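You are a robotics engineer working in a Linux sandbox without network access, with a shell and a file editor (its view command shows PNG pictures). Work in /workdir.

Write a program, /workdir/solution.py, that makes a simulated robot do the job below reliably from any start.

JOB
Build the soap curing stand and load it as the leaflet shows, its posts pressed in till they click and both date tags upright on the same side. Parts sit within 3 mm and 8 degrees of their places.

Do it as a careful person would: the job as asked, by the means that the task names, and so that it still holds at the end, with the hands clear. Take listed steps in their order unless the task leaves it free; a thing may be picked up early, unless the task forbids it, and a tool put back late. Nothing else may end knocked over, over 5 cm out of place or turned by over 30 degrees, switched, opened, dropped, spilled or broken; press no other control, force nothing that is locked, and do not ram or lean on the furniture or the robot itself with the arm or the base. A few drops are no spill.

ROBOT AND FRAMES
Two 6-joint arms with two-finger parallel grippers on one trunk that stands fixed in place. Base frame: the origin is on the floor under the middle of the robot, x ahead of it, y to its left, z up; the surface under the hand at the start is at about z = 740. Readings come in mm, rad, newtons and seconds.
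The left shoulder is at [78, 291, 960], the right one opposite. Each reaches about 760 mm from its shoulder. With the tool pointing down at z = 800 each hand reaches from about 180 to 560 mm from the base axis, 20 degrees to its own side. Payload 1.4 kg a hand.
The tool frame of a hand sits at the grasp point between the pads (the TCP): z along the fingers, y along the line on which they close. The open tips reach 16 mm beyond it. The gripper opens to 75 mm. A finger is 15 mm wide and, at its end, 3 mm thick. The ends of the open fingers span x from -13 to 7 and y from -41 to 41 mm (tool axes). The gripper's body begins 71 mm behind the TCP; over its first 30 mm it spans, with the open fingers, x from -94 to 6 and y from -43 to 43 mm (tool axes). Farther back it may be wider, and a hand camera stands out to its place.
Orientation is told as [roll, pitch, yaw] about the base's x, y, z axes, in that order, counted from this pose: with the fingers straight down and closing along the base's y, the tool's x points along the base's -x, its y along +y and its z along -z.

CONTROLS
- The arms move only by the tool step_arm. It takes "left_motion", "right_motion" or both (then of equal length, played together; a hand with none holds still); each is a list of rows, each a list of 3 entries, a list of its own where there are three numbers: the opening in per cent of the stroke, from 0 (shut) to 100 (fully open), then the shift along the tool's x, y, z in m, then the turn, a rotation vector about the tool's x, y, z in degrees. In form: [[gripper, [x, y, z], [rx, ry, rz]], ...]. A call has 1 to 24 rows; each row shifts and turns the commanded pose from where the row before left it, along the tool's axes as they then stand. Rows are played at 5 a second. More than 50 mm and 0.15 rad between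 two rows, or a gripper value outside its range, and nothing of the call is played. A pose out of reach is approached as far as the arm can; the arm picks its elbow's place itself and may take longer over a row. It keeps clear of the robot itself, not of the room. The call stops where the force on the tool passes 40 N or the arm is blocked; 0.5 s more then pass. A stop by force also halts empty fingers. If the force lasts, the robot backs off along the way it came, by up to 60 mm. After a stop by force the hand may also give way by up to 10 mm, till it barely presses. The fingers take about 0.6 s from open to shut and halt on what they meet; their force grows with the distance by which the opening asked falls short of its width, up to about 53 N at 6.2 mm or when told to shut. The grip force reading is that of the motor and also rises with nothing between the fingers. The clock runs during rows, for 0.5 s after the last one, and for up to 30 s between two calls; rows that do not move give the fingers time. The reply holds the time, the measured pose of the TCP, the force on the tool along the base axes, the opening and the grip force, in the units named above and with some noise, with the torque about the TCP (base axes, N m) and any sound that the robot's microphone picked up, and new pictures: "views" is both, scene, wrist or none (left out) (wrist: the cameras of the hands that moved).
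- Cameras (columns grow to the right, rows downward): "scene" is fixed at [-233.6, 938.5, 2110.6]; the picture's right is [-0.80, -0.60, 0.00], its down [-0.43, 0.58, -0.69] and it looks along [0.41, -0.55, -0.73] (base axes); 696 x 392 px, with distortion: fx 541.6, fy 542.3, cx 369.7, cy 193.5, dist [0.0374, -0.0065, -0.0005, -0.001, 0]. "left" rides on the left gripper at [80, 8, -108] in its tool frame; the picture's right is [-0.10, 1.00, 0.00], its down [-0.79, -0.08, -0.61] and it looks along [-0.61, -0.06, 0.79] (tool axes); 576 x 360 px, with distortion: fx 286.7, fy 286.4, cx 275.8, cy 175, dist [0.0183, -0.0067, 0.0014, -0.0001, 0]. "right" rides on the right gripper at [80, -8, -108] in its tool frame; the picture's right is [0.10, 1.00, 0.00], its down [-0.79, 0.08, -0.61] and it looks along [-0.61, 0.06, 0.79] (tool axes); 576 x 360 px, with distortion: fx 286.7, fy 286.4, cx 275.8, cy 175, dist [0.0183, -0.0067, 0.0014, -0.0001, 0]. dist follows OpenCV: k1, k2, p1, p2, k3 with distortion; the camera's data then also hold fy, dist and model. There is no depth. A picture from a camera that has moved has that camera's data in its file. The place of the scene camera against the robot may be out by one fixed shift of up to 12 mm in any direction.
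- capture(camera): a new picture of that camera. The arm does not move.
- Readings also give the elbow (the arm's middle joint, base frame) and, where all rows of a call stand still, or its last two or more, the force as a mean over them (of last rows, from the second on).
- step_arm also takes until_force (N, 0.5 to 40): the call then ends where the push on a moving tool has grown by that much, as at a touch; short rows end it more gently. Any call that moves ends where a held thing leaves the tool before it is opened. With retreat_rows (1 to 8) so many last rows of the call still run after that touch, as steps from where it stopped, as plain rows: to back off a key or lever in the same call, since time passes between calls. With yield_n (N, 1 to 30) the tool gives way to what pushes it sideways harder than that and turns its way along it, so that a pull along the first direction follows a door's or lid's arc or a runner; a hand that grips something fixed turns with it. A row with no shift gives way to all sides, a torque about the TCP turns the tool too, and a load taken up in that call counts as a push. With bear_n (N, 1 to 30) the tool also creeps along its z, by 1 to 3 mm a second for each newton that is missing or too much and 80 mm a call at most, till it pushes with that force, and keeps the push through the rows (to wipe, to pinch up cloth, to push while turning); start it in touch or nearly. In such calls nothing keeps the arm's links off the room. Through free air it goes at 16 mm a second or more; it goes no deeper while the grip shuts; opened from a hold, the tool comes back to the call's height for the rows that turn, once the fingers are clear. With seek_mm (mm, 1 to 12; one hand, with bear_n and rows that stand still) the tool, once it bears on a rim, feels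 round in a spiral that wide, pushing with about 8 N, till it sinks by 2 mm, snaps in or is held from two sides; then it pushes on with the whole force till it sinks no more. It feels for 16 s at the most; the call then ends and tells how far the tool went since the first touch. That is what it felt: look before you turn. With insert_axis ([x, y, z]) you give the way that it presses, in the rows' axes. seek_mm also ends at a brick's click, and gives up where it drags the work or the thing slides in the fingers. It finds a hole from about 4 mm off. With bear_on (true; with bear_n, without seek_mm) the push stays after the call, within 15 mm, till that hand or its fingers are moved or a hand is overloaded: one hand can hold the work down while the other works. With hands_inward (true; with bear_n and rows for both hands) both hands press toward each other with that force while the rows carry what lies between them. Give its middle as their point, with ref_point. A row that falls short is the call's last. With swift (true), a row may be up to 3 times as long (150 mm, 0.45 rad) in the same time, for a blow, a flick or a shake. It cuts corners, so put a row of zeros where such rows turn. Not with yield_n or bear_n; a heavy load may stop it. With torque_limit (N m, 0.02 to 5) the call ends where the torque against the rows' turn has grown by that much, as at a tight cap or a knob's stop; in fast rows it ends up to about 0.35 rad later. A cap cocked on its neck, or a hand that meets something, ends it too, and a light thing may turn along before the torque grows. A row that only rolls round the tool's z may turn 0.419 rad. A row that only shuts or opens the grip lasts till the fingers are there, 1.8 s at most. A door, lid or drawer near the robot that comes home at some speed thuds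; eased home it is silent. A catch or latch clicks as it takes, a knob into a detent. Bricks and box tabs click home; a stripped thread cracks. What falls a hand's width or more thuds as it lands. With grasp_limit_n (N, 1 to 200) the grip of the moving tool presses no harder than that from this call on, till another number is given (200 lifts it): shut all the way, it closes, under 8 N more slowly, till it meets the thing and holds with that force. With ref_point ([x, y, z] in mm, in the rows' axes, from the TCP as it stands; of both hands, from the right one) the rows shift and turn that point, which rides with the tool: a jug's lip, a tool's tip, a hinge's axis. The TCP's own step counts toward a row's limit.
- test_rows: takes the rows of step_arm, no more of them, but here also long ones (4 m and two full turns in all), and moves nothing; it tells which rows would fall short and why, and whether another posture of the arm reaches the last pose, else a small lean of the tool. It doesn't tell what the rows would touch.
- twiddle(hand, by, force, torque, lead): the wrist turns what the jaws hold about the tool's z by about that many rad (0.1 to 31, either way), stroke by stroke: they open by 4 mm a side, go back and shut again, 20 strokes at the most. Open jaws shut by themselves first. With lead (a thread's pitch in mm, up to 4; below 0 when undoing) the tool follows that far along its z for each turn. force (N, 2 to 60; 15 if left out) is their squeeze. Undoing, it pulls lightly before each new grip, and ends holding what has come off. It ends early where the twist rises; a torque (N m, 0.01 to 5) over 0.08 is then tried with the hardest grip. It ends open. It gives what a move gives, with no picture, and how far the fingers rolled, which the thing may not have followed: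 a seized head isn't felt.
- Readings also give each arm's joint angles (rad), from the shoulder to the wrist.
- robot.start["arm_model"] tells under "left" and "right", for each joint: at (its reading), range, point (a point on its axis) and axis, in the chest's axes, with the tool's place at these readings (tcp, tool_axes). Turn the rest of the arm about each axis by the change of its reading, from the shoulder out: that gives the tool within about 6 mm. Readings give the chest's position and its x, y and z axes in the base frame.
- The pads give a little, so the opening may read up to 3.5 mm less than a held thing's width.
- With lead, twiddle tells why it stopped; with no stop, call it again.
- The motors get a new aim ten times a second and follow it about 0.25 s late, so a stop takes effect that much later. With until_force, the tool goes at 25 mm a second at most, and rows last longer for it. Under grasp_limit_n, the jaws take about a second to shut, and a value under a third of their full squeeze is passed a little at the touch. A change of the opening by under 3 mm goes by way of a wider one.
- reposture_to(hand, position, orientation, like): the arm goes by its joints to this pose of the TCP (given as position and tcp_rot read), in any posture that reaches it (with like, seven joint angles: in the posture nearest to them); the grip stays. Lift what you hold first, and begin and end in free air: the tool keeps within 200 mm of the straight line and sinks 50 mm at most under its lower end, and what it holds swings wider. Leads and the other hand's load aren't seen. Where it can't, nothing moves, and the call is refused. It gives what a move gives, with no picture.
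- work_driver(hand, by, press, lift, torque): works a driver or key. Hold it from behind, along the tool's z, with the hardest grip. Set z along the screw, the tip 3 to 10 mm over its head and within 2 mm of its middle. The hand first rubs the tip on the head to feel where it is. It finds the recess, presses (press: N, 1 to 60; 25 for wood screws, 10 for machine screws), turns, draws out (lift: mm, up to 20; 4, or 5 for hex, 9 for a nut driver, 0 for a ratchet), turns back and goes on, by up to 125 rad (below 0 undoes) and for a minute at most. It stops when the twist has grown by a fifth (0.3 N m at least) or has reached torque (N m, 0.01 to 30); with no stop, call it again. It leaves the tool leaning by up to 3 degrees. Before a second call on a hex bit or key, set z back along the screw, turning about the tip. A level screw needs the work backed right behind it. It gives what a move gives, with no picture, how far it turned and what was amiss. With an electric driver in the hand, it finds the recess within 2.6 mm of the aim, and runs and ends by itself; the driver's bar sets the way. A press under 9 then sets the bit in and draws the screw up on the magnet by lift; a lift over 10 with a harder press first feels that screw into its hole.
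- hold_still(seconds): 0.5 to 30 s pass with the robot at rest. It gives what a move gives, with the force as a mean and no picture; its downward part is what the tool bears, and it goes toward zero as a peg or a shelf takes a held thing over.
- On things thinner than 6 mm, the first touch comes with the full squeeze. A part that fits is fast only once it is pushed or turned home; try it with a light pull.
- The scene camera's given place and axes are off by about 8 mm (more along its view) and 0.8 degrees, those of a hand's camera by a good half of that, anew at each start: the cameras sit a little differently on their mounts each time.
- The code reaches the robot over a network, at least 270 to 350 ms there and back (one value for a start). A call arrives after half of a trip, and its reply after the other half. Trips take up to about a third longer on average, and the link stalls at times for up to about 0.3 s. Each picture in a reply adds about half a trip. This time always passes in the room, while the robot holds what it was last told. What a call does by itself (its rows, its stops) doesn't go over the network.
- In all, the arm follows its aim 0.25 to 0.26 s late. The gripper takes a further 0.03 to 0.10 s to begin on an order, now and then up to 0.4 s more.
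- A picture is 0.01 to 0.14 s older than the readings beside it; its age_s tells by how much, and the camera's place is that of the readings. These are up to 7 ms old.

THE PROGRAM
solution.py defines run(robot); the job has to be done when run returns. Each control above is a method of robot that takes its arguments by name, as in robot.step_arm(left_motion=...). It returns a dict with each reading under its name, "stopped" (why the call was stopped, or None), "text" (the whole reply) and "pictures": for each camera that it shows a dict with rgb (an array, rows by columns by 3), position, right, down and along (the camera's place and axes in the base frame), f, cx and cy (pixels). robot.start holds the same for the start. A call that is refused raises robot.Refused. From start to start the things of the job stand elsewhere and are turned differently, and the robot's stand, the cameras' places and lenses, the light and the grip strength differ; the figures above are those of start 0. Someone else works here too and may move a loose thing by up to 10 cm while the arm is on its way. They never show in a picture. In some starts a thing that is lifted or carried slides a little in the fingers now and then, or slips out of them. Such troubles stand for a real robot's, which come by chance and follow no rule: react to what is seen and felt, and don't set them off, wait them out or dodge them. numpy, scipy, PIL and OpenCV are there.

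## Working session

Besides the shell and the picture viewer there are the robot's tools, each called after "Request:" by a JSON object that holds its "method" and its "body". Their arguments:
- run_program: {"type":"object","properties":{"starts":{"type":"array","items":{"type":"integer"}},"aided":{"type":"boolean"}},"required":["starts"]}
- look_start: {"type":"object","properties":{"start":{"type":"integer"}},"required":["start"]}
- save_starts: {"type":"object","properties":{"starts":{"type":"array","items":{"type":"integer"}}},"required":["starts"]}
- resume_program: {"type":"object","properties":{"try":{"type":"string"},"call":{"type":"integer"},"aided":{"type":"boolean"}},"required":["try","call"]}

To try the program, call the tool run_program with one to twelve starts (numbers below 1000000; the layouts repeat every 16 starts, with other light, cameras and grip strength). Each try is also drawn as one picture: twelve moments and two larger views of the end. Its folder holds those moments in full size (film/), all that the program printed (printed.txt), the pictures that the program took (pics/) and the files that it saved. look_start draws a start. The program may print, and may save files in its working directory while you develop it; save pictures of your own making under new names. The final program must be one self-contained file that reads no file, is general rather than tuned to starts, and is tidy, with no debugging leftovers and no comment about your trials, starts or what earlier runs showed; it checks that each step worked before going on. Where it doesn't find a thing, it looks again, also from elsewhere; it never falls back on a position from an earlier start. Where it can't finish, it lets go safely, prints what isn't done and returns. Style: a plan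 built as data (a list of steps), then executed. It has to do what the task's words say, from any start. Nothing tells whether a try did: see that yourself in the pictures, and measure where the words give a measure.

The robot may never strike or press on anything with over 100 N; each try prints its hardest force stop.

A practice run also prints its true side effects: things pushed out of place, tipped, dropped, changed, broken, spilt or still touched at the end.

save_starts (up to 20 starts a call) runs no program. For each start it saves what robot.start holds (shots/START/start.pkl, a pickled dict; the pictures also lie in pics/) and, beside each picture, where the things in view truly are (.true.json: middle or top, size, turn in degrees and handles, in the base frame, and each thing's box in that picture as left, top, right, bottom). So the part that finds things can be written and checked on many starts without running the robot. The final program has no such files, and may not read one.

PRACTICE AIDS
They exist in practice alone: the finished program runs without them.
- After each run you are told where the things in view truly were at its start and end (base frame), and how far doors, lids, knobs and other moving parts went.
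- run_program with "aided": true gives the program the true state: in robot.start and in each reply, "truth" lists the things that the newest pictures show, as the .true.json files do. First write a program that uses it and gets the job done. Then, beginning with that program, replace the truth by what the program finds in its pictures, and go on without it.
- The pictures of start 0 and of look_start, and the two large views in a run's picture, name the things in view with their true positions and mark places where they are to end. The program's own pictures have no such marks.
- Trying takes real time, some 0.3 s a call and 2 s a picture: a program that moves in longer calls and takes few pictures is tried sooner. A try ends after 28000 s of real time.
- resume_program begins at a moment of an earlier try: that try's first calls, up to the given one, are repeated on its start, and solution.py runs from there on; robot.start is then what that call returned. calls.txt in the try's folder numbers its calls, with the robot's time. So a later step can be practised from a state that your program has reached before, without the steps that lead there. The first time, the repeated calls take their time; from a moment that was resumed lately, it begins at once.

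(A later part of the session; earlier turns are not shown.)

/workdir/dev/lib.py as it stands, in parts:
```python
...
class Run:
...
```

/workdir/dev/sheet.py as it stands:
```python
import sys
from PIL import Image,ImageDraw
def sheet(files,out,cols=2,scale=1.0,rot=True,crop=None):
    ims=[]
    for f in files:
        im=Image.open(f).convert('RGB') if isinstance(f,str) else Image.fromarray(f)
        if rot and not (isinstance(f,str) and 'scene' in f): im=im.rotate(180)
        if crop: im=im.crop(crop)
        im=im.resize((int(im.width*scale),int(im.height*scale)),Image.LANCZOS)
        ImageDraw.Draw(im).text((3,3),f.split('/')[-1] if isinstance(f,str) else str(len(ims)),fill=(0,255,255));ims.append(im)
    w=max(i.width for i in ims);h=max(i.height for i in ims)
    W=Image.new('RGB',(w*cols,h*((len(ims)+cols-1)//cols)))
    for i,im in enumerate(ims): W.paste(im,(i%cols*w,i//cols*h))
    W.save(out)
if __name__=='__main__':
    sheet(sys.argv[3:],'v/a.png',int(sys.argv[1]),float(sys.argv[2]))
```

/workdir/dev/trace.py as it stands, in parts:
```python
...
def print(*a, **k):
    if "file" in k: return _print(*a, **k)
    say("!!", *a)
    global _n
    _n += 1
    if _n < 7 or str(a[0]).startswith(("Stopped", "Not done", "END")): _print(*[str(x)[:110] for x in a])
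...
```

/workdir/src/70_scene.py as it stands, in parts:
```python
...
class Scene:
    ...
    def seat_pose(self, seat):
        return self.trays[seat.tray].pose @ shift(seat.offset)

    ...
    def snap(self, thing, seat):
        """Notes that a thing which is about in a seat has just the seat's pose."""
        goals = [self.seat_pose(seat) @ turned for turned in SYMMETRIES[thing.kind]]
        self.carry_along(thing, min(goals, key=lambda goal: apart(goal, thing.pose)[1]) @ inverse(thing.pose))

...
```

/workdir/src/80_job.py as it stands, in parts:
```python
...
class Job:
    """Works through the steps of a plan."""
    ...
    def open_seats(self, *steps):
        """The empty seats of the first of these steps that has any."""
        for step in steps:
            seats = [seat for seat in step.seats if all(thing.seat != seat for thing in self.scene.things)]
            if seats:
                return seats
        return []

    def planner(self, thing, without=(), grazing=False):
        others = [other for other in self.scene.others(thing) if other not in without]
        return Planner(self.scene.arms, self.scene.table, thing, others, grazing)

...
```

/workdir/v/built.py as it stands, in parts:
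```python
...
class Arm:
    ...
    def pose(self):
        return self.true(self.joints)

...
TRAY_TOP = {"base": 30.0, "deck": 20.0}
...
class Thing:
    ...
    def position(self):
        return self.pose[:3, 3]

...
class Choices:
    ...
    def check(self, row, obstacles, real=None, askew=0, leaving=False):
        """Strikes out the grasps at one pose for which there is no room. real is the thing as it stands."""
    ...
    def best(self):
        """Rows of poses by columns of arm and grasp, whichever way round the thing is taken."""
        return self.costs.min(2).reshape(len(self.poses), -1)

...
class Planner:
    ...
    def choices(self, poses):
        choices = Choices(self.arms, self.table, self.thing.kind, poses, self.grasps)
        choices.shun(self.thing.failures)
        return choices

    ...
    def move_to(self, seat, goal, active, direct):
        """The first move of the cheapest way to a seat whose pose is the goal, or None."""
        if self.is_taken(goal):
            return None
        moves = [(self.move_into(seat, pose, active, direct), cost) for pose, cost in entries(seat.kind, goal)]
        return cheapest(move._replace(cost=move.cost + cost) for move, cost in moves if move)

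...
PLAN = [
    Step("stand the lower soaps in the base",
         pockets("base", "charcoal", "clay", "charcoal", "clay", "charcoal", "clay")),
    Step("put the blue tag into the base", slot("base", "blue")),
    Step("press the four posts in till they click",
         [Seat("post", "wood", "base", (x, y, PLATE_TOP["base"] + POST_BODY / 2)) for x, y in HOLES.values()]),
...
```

```bash
cd /workdir; cat src/45_search.py; cat dev/x_drop.py
```

```text
# ------------------------------------------------------------- the table and what is on it
# Lengths on the table count from the place that is meant for the base.

TABLE_X, TABLE_Y, MAT_X, MAT_Y = (-257, 282), 600, (-222, 62), 436
SILL_Y, SILL_Z = 527, (200, 290)
LEAFLET_FOOT, LEAFLET_LEAN, LEAFLET_HALF = 82, 30, np.array([2.0, 210.0, 150.0])
# The table's colour, in the terms of COLOURS.
TABLE_TINT = (0.1, 0.125)
PLATFORM = (shift((35, 0, 860)), (120, 428, 30))


def best_shift(pictures, borders, direction, shifts):
    """The shift at which pictures get darker across borders, each given as points and a step."""
    light = np.vstack([points - step for points, step in borders]) + shifts[:, None, None] * direction
    dark = np.vstack([points + step for points, step in borders]) + shifts[:, None, None] * direction
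    total = np.zeros(len(shifts))
    for picture in pictures:
        pixels = picture.project(light), picture.project(dark)
        fall = np.log(picture.colours(pixels[0])[..., 2] + 6) - np.log(picture.colours(pixels[1])[..., 2] + 6)
        total += (fall.clip(-0.5, 0.5) * picture.sees(light, pixels[0]) * picture.sees(dark, pixels[1])).sum(1)
    return shifts[total.argmax()] * direction


class Table:
    """Where the table with its mat, the walls, the window sill and the leaflet are."""

    def __init__(self, pictures, base):
        def line(start, end):
            return self.origin + np.linspace(start, end, 20)

        self.origin = np.r_[base.position[:2], TABLE_Z]
        shifts = np.arange(-160, 161, 2.0)
        self.origin += best_shift(pictures, [(line((x, -450, 0), (x, 450, 0)), 4 * np.sign(x) * X)
                                             for x in TABLE_X], X, shifts)
        self.origin += best_shift(pictures, [(line((-200, y, z), (50, y, z)), 4 * side * Y) for y, z, side in
                                             ((-TABLE_Y, 0, -1), (-MAT_Y, 6, 1), (MAT_Y, 6, -1))], Y, shifts)
        board = shift(self.origin + LEAFLET_FOOT * X) @ turn(Y, LEAFLET_LEAN) @ shift(LEAFLET_HALF[2] * Z)
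        sides = [(carry(board, np.linspace((0, side, 0), (0, side, 0.9), 20) * LEAFLET_HALF), 5 * side * Y)
                 for side in (-1, 1)]
        board = shift(best_shift(pictures, sides, Y, shifts)) @ board
        self.leaflet = (board @ shift(40 * X), LEAFLET_HALF + (40, 3, 3))
        self.holders = []
        self.fixtures = [self.block(TABLE_X, (-900, 2000), (-60, -5)), self.block(MAT_X, (-MAT_Y, MAT_Y), (-50, 1)),
                         self.leaflet,
                         self.block((TABLE_X[1], 600), (-900, 2000), (0, 900)),
                         self.block((-900, 600), (-900, -TABLE_Y), (0, 900)),
                         self.block((-900, 600), (-900, -SILL_Y), SILL_Z),
                         self.block(TABLE_X, (TABLE_Y + 30, 2000), (0, 80)),
                         PLATFORM]

    def block(self, *ranges):
        ranges = np.array(ranges, float)
        return shift(self.origin + ranges.mean(1)), np.diff(ranges)[:, 0] / 2

    def inside(self, points, xs, half_width):
        """How far points lie inside a rectangle on the table."""
        x, y = np.moveaxis((points - self.origin)[..., :2], -1, 0)
        return np.minimum(np.minimum(x - xs[0], xs[1] - x), half_width - abs(y))

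    def ground(self, points):
        return np.where(self.inside(points, MAT_X, MAT_Y) > 0, MAT_Z, TABLE_Z)

    def grid(self, cell, height):
        return floor_plan(self.origin[:2] + (TABLE_X[0], -TABLE_Y), (540, 2 * TABLE_Y), cell, height).reshape(-1, 3)

    def white_balance(self, pictures):
        """The gains of red, green and blue that give the bare table its colour in one camera's pictures."""
        points, logs = self.grid(10, TABLE_Z), []
        bare = (self.inside(points, MAT_X, MAT_Y) < -25) & (self.inside(points, TABLE_X, TABLE_Y) > 25)
        points = points[bare & ((abs(points - self.leaflet[0][:3, 3])[:, 1] > 240) | (points[:, 0] < self.origin[0]))]
        for picture in pictures:
            pixels = picture.project(points)
            logs.append(np.log(picture.colours(pixels[None])[0] + 6)[picture.sees(points, pixels)])
        red, green, blue = np.vstack(logs).T
        return np.exp([TABLE_TINT[0] - np.median(red - green), 0, np.median(green - blue) - TABLE_TINT[1]])


# The ways in which a thing can rest: its turn, the height of its middle and the yaws that differ.
STANCES = {"soap": [(np.eye(4), 25, 180), (turn(X, 90), 11, 180), (turn(Y, 90), 35, 180)],
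           "tag": [(np.eye(4), 20, 180), (turn(Y, 90), 1.5, 90)],
           "post": [(np.eye(4), 56, 1), (turn(Y, 90), 9, 360)],
           "base": [(np.eye(4), 0, 180)], "deck": [(np.eye(4), 0, 180)]}
# The ways in which it can lean on something after a fall.
LEANING = {"soap": [(turn(X, 30), 27, 360), (turn(X, 60), 22, 360), (turn(Y, 30), 39, 360), (turn(Y, 60), 42, 360)],
           "tag": [(turn(Y, 30), 18, 360), (turn(Y, 60), 11, 360)],
           "post": [(turn(Y, tilt), 5 + 50 * abs(np.cos(np.radians(tilt))), 360) for tilt in (25, 50, 70, 110, 130, 155)]}
# The share of its edges by which a thing is surely known.
SURE = {"soap": 0.52, "tag": 0.44, "post": 0.42, "base": 0.4, "deck": 0.45}
CELL, POST_PITCH = np.array([5.0, 5.0, 10.0]), 52.0


class Search:
    """Finds things by the colours that several pictures agree on in a grid of space."""

    def __init__(self, pictures, table, centre, radius, top=850):
        self.pictures, self.table = pictures, table
        low = np.maximum(centre[:2] - radius, table.origin[:2] + (TABLE_X[0], -TABLE_Y))
        high = np.minimum(centre[:2] + radius, table.origin[:2] + (TABLE_X[1], TABLE_Y - 20))
        self.grid = np.moveaxis(np.mgrid[low[0]:high[0]:CELL[0], low[1]:high[1]:CELL[1],
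                                         TABLE_Z + 6:top:CELL[2]], 0, -1).astype(np.float32)
        self.votes = np.zeros((len(COLOURS),) + self.grid.shape[:3], np.float32)
        for picture in pictures:
            labels = picture.labels(self.grid)
            weight = np.minimum(1, (380 / norm(self.grid - picture.pose[:3, 3])) ** 3)
            for number, votes in enumerate(self.votes):
                votes += weight * (labels == number)

    def occupancy(self, colour, others):
        """How surely each cell outside the known things is filled with a colour."""
        own, grey = self.votes[list(COLOURS).index(colour)], self.votes[GREY]
        if colour == "wood":
            own = own + 0.7 * self.votes[list(COLOURS).index("orange")]
        filled = own / (own + 2 * grey + 0.4 * (self.votes.sum(0) - own - grey) + 0.2)
        some = filled > 0.05
        known = Obstacles(others, [self.table.leaflet] + self.table.holders)
        filled[some] *= known.gaps(self.grid[some], far=6.0) > 4
        return filled

    def guesses(self, filled, boxes, stances):
        """For each stance and yaw of a shape: its pose, its height, and the best score and layer by place."""
        corners = np.array(list(itertools.product((-1, 0, 1), repeat=3)))
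        inner = [centre + corners * np.maximum(half - 5, 0) for centre, half in boxes]
        outer = np.vstack([(points + corners * 14)[abs(corners).sum(1) % 3 > 0] for points in inner])
        reach = norm(outer).max()
        pad = np.ceil(reach / CELL).astype(int)
        padded = np.pad(filled, np.c_[pad, pad])

        def mean(points):
            cells = np.unique((points / CELL).round().astype(int), axis=0) + pad
            return sum(padded[x:, y:, z:][tuple(slice(n) for n in filled.shape)] for x, y, z in cells) / len(cells)

        for stance, height, yaws in stances:
            lift = self.grid[..., 2] - self.table.ground(self.grid) - height
            unlikely = np.clip((abs(lift) - 5) / 40, 0, 0.25) + 9 * (lift < -6)
            for yaw in range(0, yaws, 5 if reach > 80 else 15):
                pose = turn(Z, yaw) @ stance
                around = carry(pose, outer)
                score = mean(carry(pose, np.vstack(inner))) - 0.7 * mean(around[around[:, 2] > -height]) - unlikely
                yield pose, height, score.max(2), score.argmax(2)

    def find_posts(self, others):
        """The four posts that stand in a row, and the bar that holds them."""
        places = POST_PITCH * np.array([-1.5, -0.5, 0.5, 1.5])[:, None] * Y
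        boxes = [(place, SHAPES["post"].boxes[0][1]) for place in places]
        pose, height, score, _ = max(self.guesses(self.occupancy("wood", others), boxes, [(np.eye(4), 56, 180)]),
                                     key=lambda guess: guess[2].max())
        middle = self.grid[np.unravel_index(score.argmax(), score.shape)][0].astype(float)
        pose = shift(np.r_[middle[:2], MAT_Z + height]) @ pose
        posts = [Thing("post", "wood", shift(place)) for place in carry(pose, places)]
        for post in posts + posts:
            post.pose = refit(self.pictures, post, spread((4, 4, 0.5), 0.3), (7, 5, 3, 2), others + posts).pose
        row = posts[-1].position - posts[0].position
        bar = level(np.mean([post.position for post in posts], 0) - (height - 7) * Z, heading(row))
        return (posts, (bar, np.array([112.0, 20.0, 7.0]))) if score.max() > 0.3 else ([], None)

    def is_likely(self, thing, fit, others, fallen):
        """Whether the edges and the colour of a find agree with the pictures, and there is room for it."""
        core = carry(thing.pose, CORNERS * thing.shape.boxes[0][1] / 2)
        sunk = -2 if thing.kind == "post" else 3
        gaps = [Obstacles([other]).gaps(core).min() + sunk * (other.kind in TRAY_TOP) for other in others]
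        if min(gaps + [Obstacles([], [PLATFORM]).gaps(core).min()]) < 0 or fit.samples < 60:
            return False
        if fallen and thing.kind in LEANING:
            return (share(fit) > SURE[thing.kind] and seen_twice(self.pictures, thing, others)
                    and filling(self.pictures, thing, others) > SURE[thing.kind] + 0.1)
        return share(fit) > 0.3

    def best_of(self, thing, starts, prior, others):
        """Moves a thing to the best of the fits from several starting poses, and returns that."""
        fits = []
        for thing.pose in starts:
            fits.append(refit(self.pictures, thing, prior, (9, 6, 4, 3, 2), others))
        for _ in range(2):
            thing.pose = max(fits, key=merit).pose
            fits.append(refit(self.pictures, thing, prior, (6, 4, 3, 2), others))
        thing.pose = max(fits, key=merit).pose
        return max(fits, key=merit)

    def find(self, kind, colour, count, others, fallen, hints=()):
        """Up to count things of a kind and colour that are not among the others.

        hints are lists of poses to try before those that the colours point to.
        """
        stances, prior = STANCES[kind][:1 if kind == "tag" else None], spread((12, 12, 3), (5, 5, 20))
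        if fallen and kind in LEANING:
            stances, prior = STANCES[kind] + LEANING[kind], spread((12, 12, 6), (12, 12, 20))
        guesses = self.guesses(self.occupancy(colour, others), SHAPES[kind].boxes[:1], stances)
        poses, heights, scores, layers = (np.array(part) for part in zip(*guesses))
        floor, found = self.grid[:, :, 0], []

        def peaks():
            for _ in range(count + 3):
                if scores.max() > 0.12:
                    distance = norm(floor - floor[np.unravel_index(scores.max(0).argmax(), floor.shape[:2])])
                    local = np.where(distance < 25, scores, -9).reshape(len(poses), -1)
                    scores[:, distance < 18] = -9
                    yield [start(k, local[k].argmax()) for k in np.argsort(-local.max(1))[:30 if fallen else 8]]

        def start(k, number):
            cell = np.unravel_index(number, floor.shape[:2])
            position = self.grid[cell][layers[k][cell]].astype(float)
            resting = self.table.ground(position) + heights[k]
            return shift(np.r_[position[:2], resting if position[2] < resting + 9 else position[2]]) @ poses[k]

        for starts in itertools.chain(hints, peaks()):
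            thing = Thing(kind, colour, None)
            fit = self.best_of(thing, starts, prior, others)
            if self.is_likely(thing, fit, others + [other for _, other in found], fallen):
                if kind in ("tag", "post") and thing.pose[2, 2] < 0.95:
                    thing.pose = (print_up if kind == "tag" else foot_down)(self.pictures, thing, others)
                found.append((fit, thing))
                scores[:, thing.covers(floor, 12)] = -9
            if sum(share(fit) > 0.6 for fit, _ in found) >= count:
                break
        return [thing for _, thing in sorted(found, key=lambda entry: -share(entry[0]))[:count]]


def print_up(pictures, tag, others):
    """A tag's pose, turned so that the print is in its upper half."""
    face, ink = np.moveaxis(np.mgrid[0:1, -17:18, -17:18], 0, -1)[0].astype(float), 0.1 * Z
    points = carry(tag.pose, face)
    for picture in pictures:
        pixels = picture.project(points)
        slant = abs(unit(picture.pose[:3, 3] - tag.position) @ tag.pose[:3, 0])
        if slant > 0.4 and picture.sees(points, pixels).all() and not behind(picture, points[::17, ::17].reshape(-1, 3), others).any():
            light = np.log(picture.colours(pixels).sum(-1) + 18)
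            strokes = cv2.morphologyEx(light, cv2.MORPH_BLACKHAT, np.ones((7, 7), np.uint8))
            ink = ink + (strokes[..., None] * face).sum((0, 1))
    return tag.pose @ max((turn(X, angle) for angle in (0, 90, 180, 270)), key=lambda turned: turned[:3, 2] @ ink)


def foot_down(pictures, post, others):
    """A post's pose, turned so that its blunt and its pointed peg are where the pictures show them."""
    fits = [fit_edges(pictures, post, post.pose @ turn(X, angle), spread(3, 3), (3, 2, 2), others) for angle in (0, 180)]
    return max(fits, key=merit).pose


def refit(pictures, thing, prior, reaches, others):
    """Fits a thing from its last known pose, in the pictures that show it best."""
    def worth(picture):
        points = carry(thing.pose, thing.shape.edges[::7, :3])
        return picture.sees(points, picture.project(points)).mean() / norm(thing.position - picture.pose[:3, 3])

    near = [other for other in others if other is not thing and
            (other.kind in TRAY_TOP or norm(other.position - thing.position) < 160)]
    return fit_edges(sorted(pictures, key=worth)[-6:], thing, thing.pose, prior, reaches, near)


DROP_KINDS = ("post", "tag")
_call = Spy.__getattr__
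def _dropping(s, name):
    call = _call(s, name)
    def injected(**k):
        for arm in JOB.scene.arms if name == "step_arm" else ():
            rows = k.get(arm.name + "_motion", [])
            if arm.load and arm.load.kind in DROP_KINDS and len(rows) > 11 and not hasattr(arm.load, "fell"):
                arm.load.fell = True
                cut = [list(r) for r in rows[:9 + s.n % 3]]
                for r in cut[-2:]: r[0] = (arm.span + 10) / .75
                say("TEST drop", arm.load.name); call(**{arm.name + "_motion": cut})
                return call(**{arm.name + "_motion": [[0, [0, 0, 0], [0, 0, 0]]]})
        return call(**k)
    return injected
Spy.__getattr__ = _dropping
PLAN = [PLAN[1], PLAN[2], PLAN[3], PLAN[5]]
```

```bash
cd /workdir; cat dev/trace.py; cat dev/t9.py; cat dev/ed.py; grep -n "MOVE\|Trying\|FOUND" runs/024_start44/log.txt | cut -c1-220 | tail -50
```

```text
_run = run
_print = print
def print(*a, **k):
    if "file" in k: return _print(*a, **k)
    say("!!", *a)
    global _n
    _n += 1
    if _n < 7 or str(a[0]).startswith(("Stopped", "Not done", "END")): _print(*[str(x)[:110] for x in a])
_n = 0
STATE = open("state.pkl", "wb") if LOG else None
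D = np.array([1, 1, 1, 57.3, 57.3, 57.3])
def lean_of(M): return int(np.degrees(np.arctan2(-M[2, 0], -M[2, 2])))
def snap(tag):
    sc = JOB.scene
    pickle.dump((SPY.n, tag, [a.error for a in sc.arms], [(t.kind, t.colour, t.pose, t.seat and tuple(t.seat)) for t in sc.things],
                 [(a.name, a.hold) for a in sc.arms if a.load], sc.table and dict(sc.table.__dict__)), STATE); STATE.flush()
def wrap(cls, name, before=None, after=None):
    old = getattr(cls, name)
    def new(self, *a, **k):
        keep = before(self, *a, **k) if before else None
        r = old(self, *a, **k)
        if after: after(self, keep, r, *a, **k)
        return r
    setattr(cls, name, new)
def _init(self, keep, r, *a):
    global JOB
    JOB = self
wrap(Job, "__init__", None, _init)
def _move(s):
    m = s.move; snap("move")
    say("MOVE", m.thing.name, m.thing.position, m.arm.name, "w%d lean %d>%d askew %s cost %.1f" % (m.grasp.width, lean_of(m.thing.pose @ m.grasp.pose), lean_of(m.target @ m.grasp.pose), m.askew, m.cost), "SEAT" if m.seat else "STAGE", m.target[:3, 3])
wrap(Handling, "carry_out", _move)
wrap(Scene, "survey", None, lambda s, k, r: (snap("survey"), say("SURVEY", [(t.name, t.position.round().tolist()) for t in s.things], "lost", [t.name for t in s.lost])))
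wrap(Scene, "confirm", lambda s, p, t: (snap("confirm " + t.name), t.pose)[1], lambda s, k, r, p, t: say("  confirm", t.name, step_between(k, t.pose) * D, "share %.2f n%d" % (share(r), r.samples)))
wrap(Scene, "sight_tray", lambda s, p, t, st: (snap("tray"), t.pose)[1], lambda s, k, r, p, t, st: say("  tray", None if r is None else step_between(k, r) * D))
wrap(Handling, "sight_load", lambda s, p: (snap("load"), p.tool @ s.arm.hold)[1], lambda s, k, r, p: say("  load", step_between(k, r.pose) * D, "share %.2f n%d" % (share(r), r.samples), "rel", step_between(s.target, s.thing.pose) * D))
wrap(Handling, "sink", None, lambda s, k, r, h: say("  sunk to %.0f" % h, step_between(s.target, s.arm.pose @ s.arm.hold) * D))
wrap(Handling, "push_home", None, lambda s, k, r: say("  HOME" if r else "  PECK", s.thing.name, "%.1f" % s.height(), s.arm.heard))
wrap(Scene, "mislay", lambda s, t: (snap("mislay"), say("  MISLAY", t.name, t.position)))
wrap(Scene, "take_stock", lambda s, p: (snap("stock"), {t: t.pose for t in s.things + s.lost})[1], lambda s, k, r, p: say("  STOCK", [(t.name[:6], "S" if t.seat else "L" if t in s.lost else round(float(apart(k[t], t.pose)[0]))) for t in r]))
wrap(Scene, "pick_out", lambda s, *a, **kw: (snap("search"), list(s.lost))[1], lambda s, k, r, *a, **kw: say("  FOUND", [(t.name, t.position.round().tolist(), t.pose[2, :3].round(2).tolist(), bool(t.seat)) for t in k if t not in s.lost], "lost", [t.name for t in s.lost]))
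_refit = refit
def run(robot):
    global SPY
    SPY = Spy(robot)
    try: _run(SPY)
    except Exception: say(traceback.format_exc()); _print(traceback.format_exc()[-250:])
    snap("end"); print("END calls %d cpu %.0f troubles %d seated %d" % (SPY.n, time.process_time(), _n, sum(bool(t.seat) for t in JOB.scene.things)))
from lib import *
cv2.setNumThreads(1)
def layout(s):
    st=pickle.load(open('/workdir/shots/%d/start.pkl'%s,'rb'));TT,b=truth_things(s)
    class R: start=st;Refused=KeyError
    J=Job(R,PLAN);sc=J.scene
    from tr import things
    tr={t['name']:t for t in things(s)}
    T=[Thing(k,c,level(np.r_[tr[n]['centre'][:2],746],tr[n]['yaw']+90)) for k,c,n in (('base','brown','curing stand base'),('deck','wood','upper deck'))]
    if os.path.exists('/workdir/v/things%d.pkl'%s):
        class U(pickle.Unpickler):
            def find_class(s,m,n): return Table if n=='Table' else super().find_class(m,n)
        tab0,L=U(open('/workdir/v/things%d.pkl'%s,'rb')).load();ly=tab0.leaflet[0][1,3]-tab0.origin[1]
        for t in TT:
            if t.kind=='soap':
                M=min((M for k,c,M in L if c==t.colour),key=lambda M:norm(M[:3,3]-t.position)).copy();M[:3,3]=t.position;t.pose=M
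    else: ly=0
    seq=[0*X,0*X,ly*Y]
    import lib;old=lib.best_shift;lib.best_shift=lambda *a:seq.pop(0)
    tab=Table([],Thing('base','',shift(b)));lib.best_shift=old
    tab.holders=[(shift((b[0]-188,b[1]+307,753)),np.array([20,112,7.]))]+[(shift(np.r_[t.position[:2],754]),np.array([13,19,8.])) for t in TT if t.kind=='tag']
    sc.table,sc.things,sc.trays=tab,T+TT,{t.kind:t for t in T}
    return J
def biased(J,pitch):
    for a in J.scene.arms:
        a.error=np.zeros(15);a.error[3]=np.radians(pitch);a.error[6]=4.6*pitch
        ahead=hand_pose(a.chain.shoulder+(340,0,-60));a.error[6:9]-=a.true(a.chain.solve(ahead)[0])[:3,3]-ahead[:3,3]
def lean_of(M): return int(np.degrees(np.arctan2(-M[2,0],-M[2,2])))
if __name__=='__main__':
  for s in map(int,sys.argv[1:]):
    J=layout(s);sc=J.scene;sc.inspect=lambda t:0;biased(J,float(os.environ.get('P',0)));t0=time.process_time();n=0;out=[]
    while J.open_seats(*PLAN) and n<60:
        seats=J.open_seats(*PLAN);n+=1
        try: m=J.next_move(seats)
        except Trouble as e:
            t=[t for t in sc.things if not t.seat and (t.kind,t.colour)==seats[0][:2]][0];out.append('\n   STUCK %s %s\n'%(t.name,t.position));t.seat=seats[0];t.pose=sc.seat_pose(t.seat);continue
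        t=m.thing;sc.active=m.arm
        if m.grasp.width==0: out.append('DRAG %s'%(m.target[:3,3]-t.position))
        if not m.seat or m.cost>2.9 or m.askew or t.kind in os.environ.get('SHOW',''): out.append('[%s %s%s w%d l%d>%d a%s %s c%.1f%s]'%(t.name[:6],m.arm.name[0],t.position[:2].astype(int),m.grasp.width,lean_of(t.pose@m.grasp.pose),lean_of(m.target@m.grasp.pose),m.askew,'' if m.seat else 'STAGE',m.cost,' z%d'%m.grasp.pose[2,3] if t.kind=='post' else ''))
        t.pose,t.seat=m.target,m.seat
    print(s,'moves',n,'cpu %.0f'%(time.process_time()-t0),' '.join(out),flush=True)
def sub(p,*pairs):
    p='/workdir/'+p;s=open(p).read()
    for a,b in zip(pairs[::2],pairs[1::2]):
        assert s.count(a)==1,(p,a,s.count(a));s=s.replace(a,b)
    open(p,'w').write(s)
def between(p,a,b,new):
    p='/workdir/'+p;s=open(p).read();i=s.index(a);j=s.index(b,i) if b else len(s);open(p,'w').write(s[:i]+new+s[j:])
139:!! Trying again: the blue tag is not seen in its place
148:  FOUND [('blue tag', [509.0, -416.0, 751.0], [-1.0, -0.01, 0.02], False)] lost []
149:MOVE blue tag [ 508.7 -415.8  750.8] right w40 lean 0>0 askew 0 cost 15.4 STAGE [ 463.8 -503.1  747.5]
172:MOVE blue tag [ 465.7 -502.9  749.9] right w40 lean 52>-38 askew 0 cost 7.8 STAGE [ 448.8 -398.1  766. ]
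195:!! Trying again: the blue tag is not seen in its place
205:  FOUND [('blue tag', [447.0, -414.0, 749.0], [-1.0, 0.02, -0.04], False)] lost []
206:MOVE blue tag [ 446.8 -413.5  749.3] right w40 lean -12>-15 askew 0 cost 27.0 STAGE [478.8  51.9 747.5]
228:MOVE blue tag [481.4  47.1 749.4] left w40 lean 15>14 askew 0 cost 19.0 STAGE [478.8 216.9 747.5]
251:MOVE blue tag [481.8 215.7 748.3] left w40 lean 45>-45 askew 0 cost 12.0 STAGE [673.8 336.9 760. ]
271:MOVE blue tag [675.8 334.2 760.6] left w3 lean 44>45 askew 0 cost 3.7 SEAT [ 544.3 -172.9  790.1]
325:MOVE post [397.5 109.4 802.7] right w18 lean 21>22 askew 0 cost 0.8 SEAT [ 617.3 -335.3  805. ]
338:!! Trying again: the post slipped out of the fingers
349:  FOUND [] lost ['post']
357:  FOUND [('post', [396.0, 81.0, 814.0], [-0.01, -0.0, 1.0], False)] lost []
358:MOVE post [396.9  57.1 802.6] right w18 lean 22>22 askew 0 cost 1.5 SEAT [ 617.3 -335.3  805. ]
363:!! Trying again: the post is not seen in its place
371:  FOUND [] lost []
372:MOVE post [396.   56.8 803.4] right w18 lean 23>22 askew 0 cost 1.2 SEAT [ 617.3 -335.3  805. ]
376:MOVE post [390.5  72.  803.5] right w18 lean 22>22 askew 0 cost 1.4 SEAT [ 617.3 -335.3  805. ]
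380:MOVE post [394.8  81.  816.3] right w18 lean 23>22 askew 0 cost 0.9 SEAT [ 617.3 -335.3  805. ]
415:MOVE post [397.5 214.  805.4] right w18 lean 43>45 askew 0 cost 2.0 SEAT [618.4 -11.1 805. ]
427:!! Trying again: the post slipped out of the fingers
437:  FOUND [] lost ['post']
445:  FOUND [('post', [405.0, 188.0, 813.0], [-0.02, 0.01, 1.0], False)] lost []
446:MOVE post [395.6 163.1 803.6] left w18 lean 45>45 askew 0 cost 2.4 SEAT [618.4 -11.1 805. ]
456:!! Trying again: the post slipped out of the fingers
466:  FOUND [('post', [410.0, 205.0, 793.0], [-0.08, -0.0, 1.0], False)] lost []
467:MOVE post [410.1 205.  793.3] left w18 lean 42>37 askew 0 cost 2.8 SEAT [618.4 -11.1 805. ]
471:!! Trying again: the post is not seen in its place
480:  FOUND [('post', [451.0, 155.0, 755.0], [-1.0, -0.01, -0.0], False)] lost []
481:MOVE post [396.9  56.7 803.4] right w18 lean 15>14 askew 0 cost 0.5 SEAT [ 549.3 -335.   805. ]
493:!! Trying again: the post slipped out of the fingers
502:  FOUND [('post', [447.0, 43.0, 763.0], [-0.99, 0.02, 0.13], False)] lost []
503:MOVE post [405.4 187.1 816.5] left w18 lean 29>29 askew 0 cost 1.2 SEAT [550.4 -10.8 805. ]
546:MOVE post [446.7  42.6 762.6] right w18 lean 37>-45 askew 0 cost 1.6 SEAT [ 549.3 -335.   805. ]
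577:MOVE post [452.2 155.8 757.2] left w18 lean 0>0 askew 0 cost 14.3 STAGE [598.8 141.9 755. ]
603:!! Trying again: the post can't be taken
611:!! Trying again: the post can't be taken
618:!! Trying again: the post can't be taken
624:!! Trying again: the post can't be taken
630:!! Trying again: the post can't be taken
636:!! Trying again: the post can't be taken
643:!! Trying again: the post can't be taken
649:!! Trying again: the post can't be taken
655:!! Trying again: the post can't be taken
661:!! Trying again: the post can't be taken
667:!! Trying again: the post can't be taken
673:!! Trying again: the post can't be taken
680:!! Trying again: the post can't be taken
686:!! Trying again: the post can't be taken
```

```bash
cd /workdir; cat dev/lib.py; cat dev/ld.py; cat dev/w10.py; sed -n 572,612p runs/024_start44/log.txt | cut -c1-200
```

```text
import sys,pickle,glob,time,os;sys.path.insert(0,'/workdir/dev')
exec(compile(''.join(open(f).read() for f in sorted(glob.glob('/workdir/src/*.py'))),'/workdir/v/built.py','exec'))
open('/workdir/v/built.py','w').write(''.join(open(f).read() for f in sorted(glob.glob('/workdir/src/*.py'))))
np.set_printoptions(precision=2,suppress=True,linewidth=190)
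from sheet import sheet
def arms_of(st):
    class R: start=st
    return {h:Arm(R,h,k) for h,k in (('left',1),('right',-1))}
def overlay(p,things,k=2,im=None,others=()):
    if im is None: im=cv2.resize(p.rgb,None,fx=k,fy=k,interpolation=cv2.INTER_CUBIC)
    for t in things:
        pts=visible_edges(p,t,t.pose,others)[0]
        for u in p.project(pts): cv2.circle(im,tuple(int(v) for v in np.round((u+.5)*k-.5)),1 if k>2 else 0,(0,255,255),-1)
    return im
def handline(p,im,k=2):
    m=cv2.resize(p.hand,None,fx=k,fy=k);cs,_=cv2.findContours(m,cv2.RETR_LIST,cv2.CHAIN_APPROX_NONE);cv2.drawContours(im,cs,-1,(255,0,255),1);return im
def unpack(r):
    r['pictures']={h:{**p,'rgb':cv2.imdecode(p['rgb'],1)} for h,p in r['pictures'].items()};return r
def readlog(d):
    f=open(d+'/log.pkl','rb');st=unpack(pickle.load(f));L=[]
    while True:
        try: n,k,r=pickle.load(f)
        except Exception: return st,L
        L.append((n,k,unpack(r)))
def survey_of(s):
    d='/workdir/runs/007_start%d'%s;st,L=readlog(d);A=arms_of(st);E,T=pickle.load(open(d+'/cal.pkl','rb'))
    A['right'].error,A['left'].error=E;P=[]
    for n,k,r in L:
        if n=='capture': P.append(Picture(r['pictures'][k['camera']],A[k['camera']]))
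        else:
            for a in A.values(): a.note(r)
    return A,P,[Thing('base','brown',T[0]),Thing('deck','wood',T[1])],st
sys.path.insert(0,'/workdir')
def truth_things(s):
    from tr import things
    os.chdir('/workdir');out=[]
    for t in things(s%16):
        n=t['name'].split()
        if n[-1]=='soap':
            M=level(t['centre'],t['yaw']-90)
            if t['tilt']==90: M=M@turn(X,90)
            x=Thing('soap',n[1],M);x.tilt=t['tilt'];out.append(x)
        if n[-1]=='tag': x=Thing('tag',n[0],level(t['centre'],0));x.tilt=0;out.append(x)
    b=[x for x in out if x.colour=='orange'][0].position+(188,260,0)
    for y in (229,281,333,385): x=Thing('post','wood',level((b[0]-188,b[1]+y,802),0));x.tilt=0;out.append(x)
    return out,b
def detail(p,t,pose=None,others=(),k=5,size=300):
    pose=t.pose if pose is None else pose
    pts,nr,kd=visible_edges(p,t,pose,others);c=p.project(pose[:3,3]);o=c-size/2/k
    im=cv2.warpAffine(p.rgb,np.array([[k,0,-o[0]*k],[0,k,-o[1]*k]],float),(size,size),flags=cv2.INTER_CUBIC)
    if len(pts):
        ac=unit((nr@p.pose[:3,:3])[:,:2]);px=p.project(pts);off,cl=match_edges(p,t,px,ac,kd,2)
        for u,a,f,w in zip(px,ac,off,cl):
            g=w*np.exp(-.5*(f/.6)**2);cv2.circle(im,tuple(np.round((u-o)*k).astype(int).tolist()),1,(0,255,255) if g>.5 else (255,0,0) if w<.5 else (255,255,0),-1)
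    return im
class Run:
    def __init__(s,d):
        s.d=d='/workdir/runs/'+d;f=open(d+'/log.pkl','rb');s.st=unpack(pickle.load(f));s.L=[None];s.S=[]
        while True:
            try: s.L.append(pickle.load(f))
            except Exception: break
        f=open(d+'/state.pkl','rb')
        while True:
            try: s.S.append(pickle.load(f))
            except Exception: break
        s.A=arms_of(s.st);s.A['right'].error,s.A['left'].error=s.S[-1][2]
        if not os.environ.get('NOWB'):
            x=[y for y in s.S if y[1]=='survey'][0];tab=s.snap(x[0],'survey')[2];P=[s.pic(n) for n in range(1,x[0]+1) if s.L[n][0]=='capture']
            for a in s.A.values(): a.white_balance=tab.white_balance([p for p in P if p.arm is a])
    def pic(s,n):
        k=s.L[n][1];a=s.A[k['camera']]
        for m in range(n-1,0,-1):
            if s.L[m][0]=='step_arm': a.note(s.L[m][2]);break
        p=s.L[n][2]['pictures'][k['camera']];return Picture({**p,'rgb':cv2.imdecode(p['rgb'],1)},a)
    def snap(s,n,tag=''):
        c=[x for x in s.S if x[0]<=n and x[1].startswith(tag)];x=[y for y in c if y[0]==c[-1][0]][0]
        T=[]
        for k,c,M,seat in x[3]: T.append(Thing(k,c,M));T[-1].seat=seat and Seat(*seat)
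        tab=Table.__new__(Table);tab.__dict__.update(x[5] or {});return T,dict(x[4]),tab
    def truth(s,n): return s.L[n][2].get('truth')
def grid(ims,cols,name='v/a.png'):
    h=max(i.shape[0] for i in ims);w=max(i.shape[1] for i in ims);ims=[np.pad(i,((0,h-i.shape[0]),(0,w-i.shape[1]),(0,0))) for i in ims]
    ims+=[ims[0]*0]*(-len(ims)%cols);cv2.imwrite('/workdir/'+name,np.vstack([np.hstack(ims[k:k+cols]) for k in range(0,len(ims),cols)])[...,::-1])
def label(im,t): cv2.putText(im,str(t),(4,16),0,.55,(255,255,0),2);return im
from lib import *
def loadstate(R,n):
    """picture, things, held thing with the pose after the fit"""
    p=R.pic(n);c=[x for x in R.S if x[0]==n and x[1] in('tray','load')] or [x for x in R.S if x[0]>=n][:1]
    x=c[-1];T=[]
    for k,col,M,seat in x[3]: T.append(Thing(k,col,M));T[-1].seat=seat and Seat(*seat)
    hold=dict(x[4]).get(p.arm.name);t=None
    if hold is not None:
        M=p.tool@hold;mv=[y for y in R.S if y[0]<=n and y[1]=='load'][-1]
        t=min(T,key=lambda t:norm(t.position-M[:3,3])) if x[1]=='tray' else None
        if t: t.pose=M
    return p,T,t
def crop(p,things,T,centre,k=3,w=500,h=420):
    c=p.project(centre);o=c-np.array([w,h])/2/k
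    im=cv2.warpAffine(p.rgb,np.array([[k,0,-o[0]*k],[0,k,-o[1]*k]],float),(w,h),flags=cv2.INTER_CUBIC)
    im=(255*(im/255.)**float(os.environ.get('G',0.7))).astype(np.uint8)
    for t in things:
        pts,nr,kd=visible_edges(p,t,t.pose,[u for u in T if u is not t])
        if len(pts):
            ac=unit((nr@p.pose[:3,:3])[:,:2]);px=p.project(pts);off,cl=match_edges(p,t,px,ac,kd,2)
            for u,f,wt in zip(px,off,cl):
                g=wt*np.exp(-.5*(f/.6)**2);cv2.circle(im,tuple(np.round((u-o)*k).astype(int).tolist()),1,(0,255,255) if g>.5 else (255,0,0) if wt<.5 else (255,255,0),-1)
    return im
if __name__=='__main__':
    R=Run(sys.argv[1]);ims=[]
    for n in map(int,sys.argv[2:]):
        p,T,t=loadstate(R,n);c=t.position if t else carry(p.tool,20*Z)
        ims.append(label(crop(p,([t] if t else [])+[u for u in T if u.kind in TRAY_TOP and os.environ.get('T')],T,c,float(os.environ.get('K',2.5))),n))
        if t:
            u=min([u for u in R.truth(n) if t.kind in u['name']],key=lambda u:norm(np.array(u['centre'])-t.position),default=None)
            b=[v for v in R.truth(n) if 'base' in v['name']]
            print(n,t.position,'tilt %.0f'%np.degrees(np.arccos(abs(t.pose[2,2]))),'true',u and (u['centre'],u['tilt'],u['yaw']),'base',b and (b[0]['centre'],b[0]['yaw']))
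    grid(ims,int(os.environ.get('C',3)))
from ld import *
R=Run(sys.argv[1]);ims=[]
for n in map(int,sys.argv[2:]):
    p=R.pic(n);x=[y for y in R.S if y[0]==n and y[1].startswith('confirm')][0];T=[]
    for k,col,M,seat in x[3]: T.append(Thing(k,col,M));T[-1].seat=seat and Seat(*seat)
    C=[t for t in T if 'confirm '+t.name==x[1]];t=min(C,key=lambda t:norm(t.position-p.tool[:3,3]))
    steps=(0,-12,12);starts=[shift((a,b,0))@t.pose for a in steps for b in steps]
    near=[o for o in T if o is not t and norm(o.position-t.position)<260]
    fit=best_fit([p],t,starts,spread((8,8,2),(1.5,1.5,6)),(10,7,5,3,2,2),near)
    print(n,share(fit),fit.support,fit.samples,step_between(t.pose,fit.pose)*[1,1,1,57,57,57])
    im=detail(p,t,fit.pose,near,3,420);ims.append(im)
    logs=np.log(p.colours(p.project(carry(fit.pose,np.array([[[0,0,25],[0,11,0],[0,-11,0],[-35,0,0],[35,0,0],[0,40,-25],[0,-40,-25.]]]))))[0]+6)
    print(np.c_[logs[:,0]-logs[:,1],logs[:,1]-logs[:,2],logs[:,1],unlike(logs,t.colour)])
grid(ims,3)
  sunk to -4 [ 0.8 -0.5 -1.3 -1.5 -0.3  0.5]
   #397 t1136/1266/281 r n1  [ 548.9 -339.   813.1] F [-2.9 -0.7  1.6] w 25.8 0.0  
   #398 t1138/1267/281 r n5  [ 546.1 -326.8  842.5] F [ 0.2 -0.1 -0.9] w 25.8 0.0  
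   #399 picture right
  tray [ 1.5  1.4  1.6 -0.3 -0.   0.1]
MOVE post [452.2 155.8 757.2] left w18 lean 0>0 askew 0 cost 14.3 STAGE [598.8 141.9 755. ]
   #400 t1146/1273/283 r n22  [ 250.8 -442.2 1018.8] F [-0.6  0.6 -1.2] w 25.8 0.0  
   #401 t1150/1275/283 l n16  [460.7 174.2 827.5] F [-3.1  0.4  0.6] w 39.1 0.0  
   #402 picture left
  confirm post [-2.8 -3.2 -0.3 -0.   0.  -0.2] share 0.89 n59
   #403 t1154/1278/283 l n12 until=18 [466.9 168.1 771. ] F [-1.6  0.   1.1] w 39.1 0.0  
   #404 t1155/1279/283 l n1 grasp=50 [466.6 167.9 770.8] F [-3.  -0.5  0.5] w 16.4 49.6  
   #405 t1157/1280/283 l n4  [467.1 168.2 794.1] F [-2.1  0.2 -0.7] w 16.4 50.3  
   #406 t1163/1284/283 l n24  [592.9 167.9 863.3] F [ 3.1 -1.1  0.7] w 16.4 49.5  
   #407 t1164/1285/283 l n4  [601.2 164.8 802.7] F [-1.  -0.5  0.7] w 16.4 50.4  
   #408 picture left
  load [ 0.1  0.5 -1.4 -0.2  0.  -0.3] share 0.76 n55 rel [ 0.5  0.3 28.5 -0.6  0.  -0.3]
   #409 t1168/1289/284 l n7  [600.3 164.4 780.1] F [0.7 0.  0.9] w 16.4 50.1  
  sunk to 3 [-0.7  0.2  6.  -0.6  0.  -0.4]
   #410 t1169/1290/284 l n2  [599.9 164.2 775. ] F [-0.1  0.3  0.8] w 16.4 49.9  
  sunk to -3 [-1.1  0.   0.9 -0.6 -0.  -0.4]
   #411 t1170/1290/284 l n1  [600.1 164.6 774.3] F [-2.5  0.5  1.1] w 26.5 0.0  
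   #412 t1172/1291/284 l n5  [598.3 164.2 806.8] F [ 4.9 -1.5 -0.2] w 26.5 0.1  
   #413 picture left
  confirm post [-0.6  0.3 -0.8  0.1 -0.  -0.3] share 0.78 n60
   #414 t1180/1297/286 l n24  [537.1 195.3 903.2] F [ 4.5 -1.1  0.2] w 0.1 34.1  
   #415 t1182/1298/286 l n4  [539.4 200.7 916.5] F [ 4.5 -1.6  0.2] w 0.1 33.5  
   #416 picture left
   #417 t1187/1301/286 l n18  [526.5  96.4 918.4] F [-5.1  1.9 -0.8] w 0.1 34.2  
   #418 picture left
  STOCK [('rose s', 2), ('rose s', 4), ('rose s', 1), ('clay s', 4), ('charco', 1), ('post', 'S'), ('post', 2)]
!! Trying again: the post can't be taken
   #419 t1195/1307/287 l n24  [551.6 211.3 913.4] F [-0.2  0.2  0.1] w 0.1 33.6  
   #420 t1196/1308/287 l n2  [555.5 215.7 914.5] F [-6.4 -0.1 -1. ] w 0.1 34.0  
   #421 picture left
   #422 t1202/1311/287 l n24  [524.2 104.9 912.4] F [ 4.9 -1.7 -0.1] w 0.1 33.9  
   #423 t1204/1312/287 l n2  [526.1 100.8 915.4] F [ 0.7 -0.4  1.2] w 0.1 33.5  
   #424 picture left
  STOCK [('rose s', 2), ('rose s', 1), ('rose s', 1), ('clay s', 1), ('charco', 0), ('post', 'S'), ('post', 1)]
!! Trying again: the post can't be taken
   #425 t1212/1318/289 l n24  [554.9 213.2 912.5] F [ 1.  -0.6  0.9] w 0.1 33.1  
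```

```bash
cd /workdir/dev; cat > p1.py <<'EOF'
from ld import *
def job_at(R,n,tag=''):
    class Rb: start=R.st;Refused=KeyError
    J=Job(Rb,PLAN);sc=J.scene
    for a in sc.arms: a.error=R.A[a.name].error
    T,H,tab=R.snap(n,tag);sc.things,sc.table=T,tab;sc.trays={t.kind:t for t in T if t.kind in TRAY_TOP};sc.inspect=lambda t:0
    return J
def lean_of(M): return int(np.degrees(np.arctan2(-M[2,0],-M[2,2])))
def show(m): return m and '%s %s %s w%d lean %d>%d c%.1f %s %s ax %s'%(m.thing.name,m.thing.position,m.arm.name,m.grasp.width,lean_of(m.thing.pose@m.grasp.pose),lean_of(m.target@m.grasp.pose),m.cost,'SEAT' if m.seat else 'STAGE',m.target[:3,3],m.target[:3,2])
if __name__=='__main__':
    R=Run('024_start44')
    for n,tag in ((399,'move'),(418,'stock')):
        J=job_at(R,n,tag);sc=J.scene
        print([(t.name,t.position.round().tolist(),bool(t.seat)) for t in sc.things if t.kind in('post','base','deck')])
        t=[t for t in sc.things if t.kind=='post' and not t.seat][0];print(t.pose)
        seat=J.open_seats(PLAN[2])[0];print(sc.seat_pose(seat)[:3,3])
        pl=J.planner(t);b=pl.source.best()[0].reshape(2,-1);print(np.isfinite(b).sum(1))
        st=pl.choices([sc.seat_pose(seat)]);st.check(0,pl.obstacles,leaving=True);g=st.best()[0].reshape(2,-1)
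        for k,a in enumerate(sc.arms): print(a.name,'src',[(i,round(float(c),1)) for i,c in enumerate(b[k]) if np.isfinite(c)],'goal',[(i,round(float(c),1)) for i,c in enumerate(g[k]) if np.isfinite(c)])
        t0=time.time();m=pl.move_to(seat,sc.seat_pose(seat),sc.arms[1],False);print(show(m),time.time()-t0)
EOF
timeout 300 python p1.py
```

```text
[('base', [584.0, -173.0, 746.0], False), ('deck', [444.0, -172.0, 747.0], False), ('post', [617.0, -335.0, 805.0], True), ('post', [550.0, -11.0, 805.0], True), ('post', [452.0, 156.0, 757.0], False), ('post', [549.0, -335.0, 805.0], True)]
[[  0.01  -0.74   0.67 452.21]
 [  0.     0.67   0.74 155.76]
 [ -1.    -0.01   0.01 757.19]
 [  0.     0.     0.     1.  ]]
[618.4  -11.08 805.  ]
[0 1]
right src [] goal [(0, 1.9), (1, 1.6), (2, 1.8), (15, 1.9), (16, 1.0), (17, 1.1), (30, 1.6), (31, 1.5), (32, 1.6), (33, 2.7)]
left src [(37, 2.7)] goal [(0, 1.9), (1, 1.6), (2, 1.9), (15, 2.2), (16, 1.1), (17, 1.3), (30, 1.7), (31, 1.5), (32, 1.6), (33, 2.8)]
post [452.21 155.76 757.19] left w18 lean 0>0 c13.9 STAGE [598.83 141.94 755.  ] ax [0. 1. 0.] 2.8099751472473145
[('base', [584.0, -173.0, 746.0], False), ('deck', [444.0, -172.0, 747.0], False), ('post', [617.0, -335.0, 805.0], True), ('post', [550.0, -11.0, 805.0], True), ('post', [597.0, 142.0, 754.0], False), ('post', [549.0, -335.0, 805.0], True)]
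[[  0.    -1.     0.   597.08]
 [  0.     0.     1.   142.34]
 [ -1.    -0.     0.   754.16]
 [  0.     0.     0.     1.  ]]
[618.4  -11.08 805.  ]
[0 0]
right src [] goal [(0, 1.9), (1, 1.6), (2, 1.8), (15, 1.9), (16, 1.0), (17, 1.1), (30, 1.6), (31, 1.5), (32, 1.6), (33, 2.7)]
left src [] goal [(0, 1.9), (1, 1.6), (2, 1.9), (15, 2.2), (16, 1.1), (17, 1.3), (30, 1.7), (31, 1.5), (32, 1.6), (33, 2.8)]
None 0.4296145439147949
```

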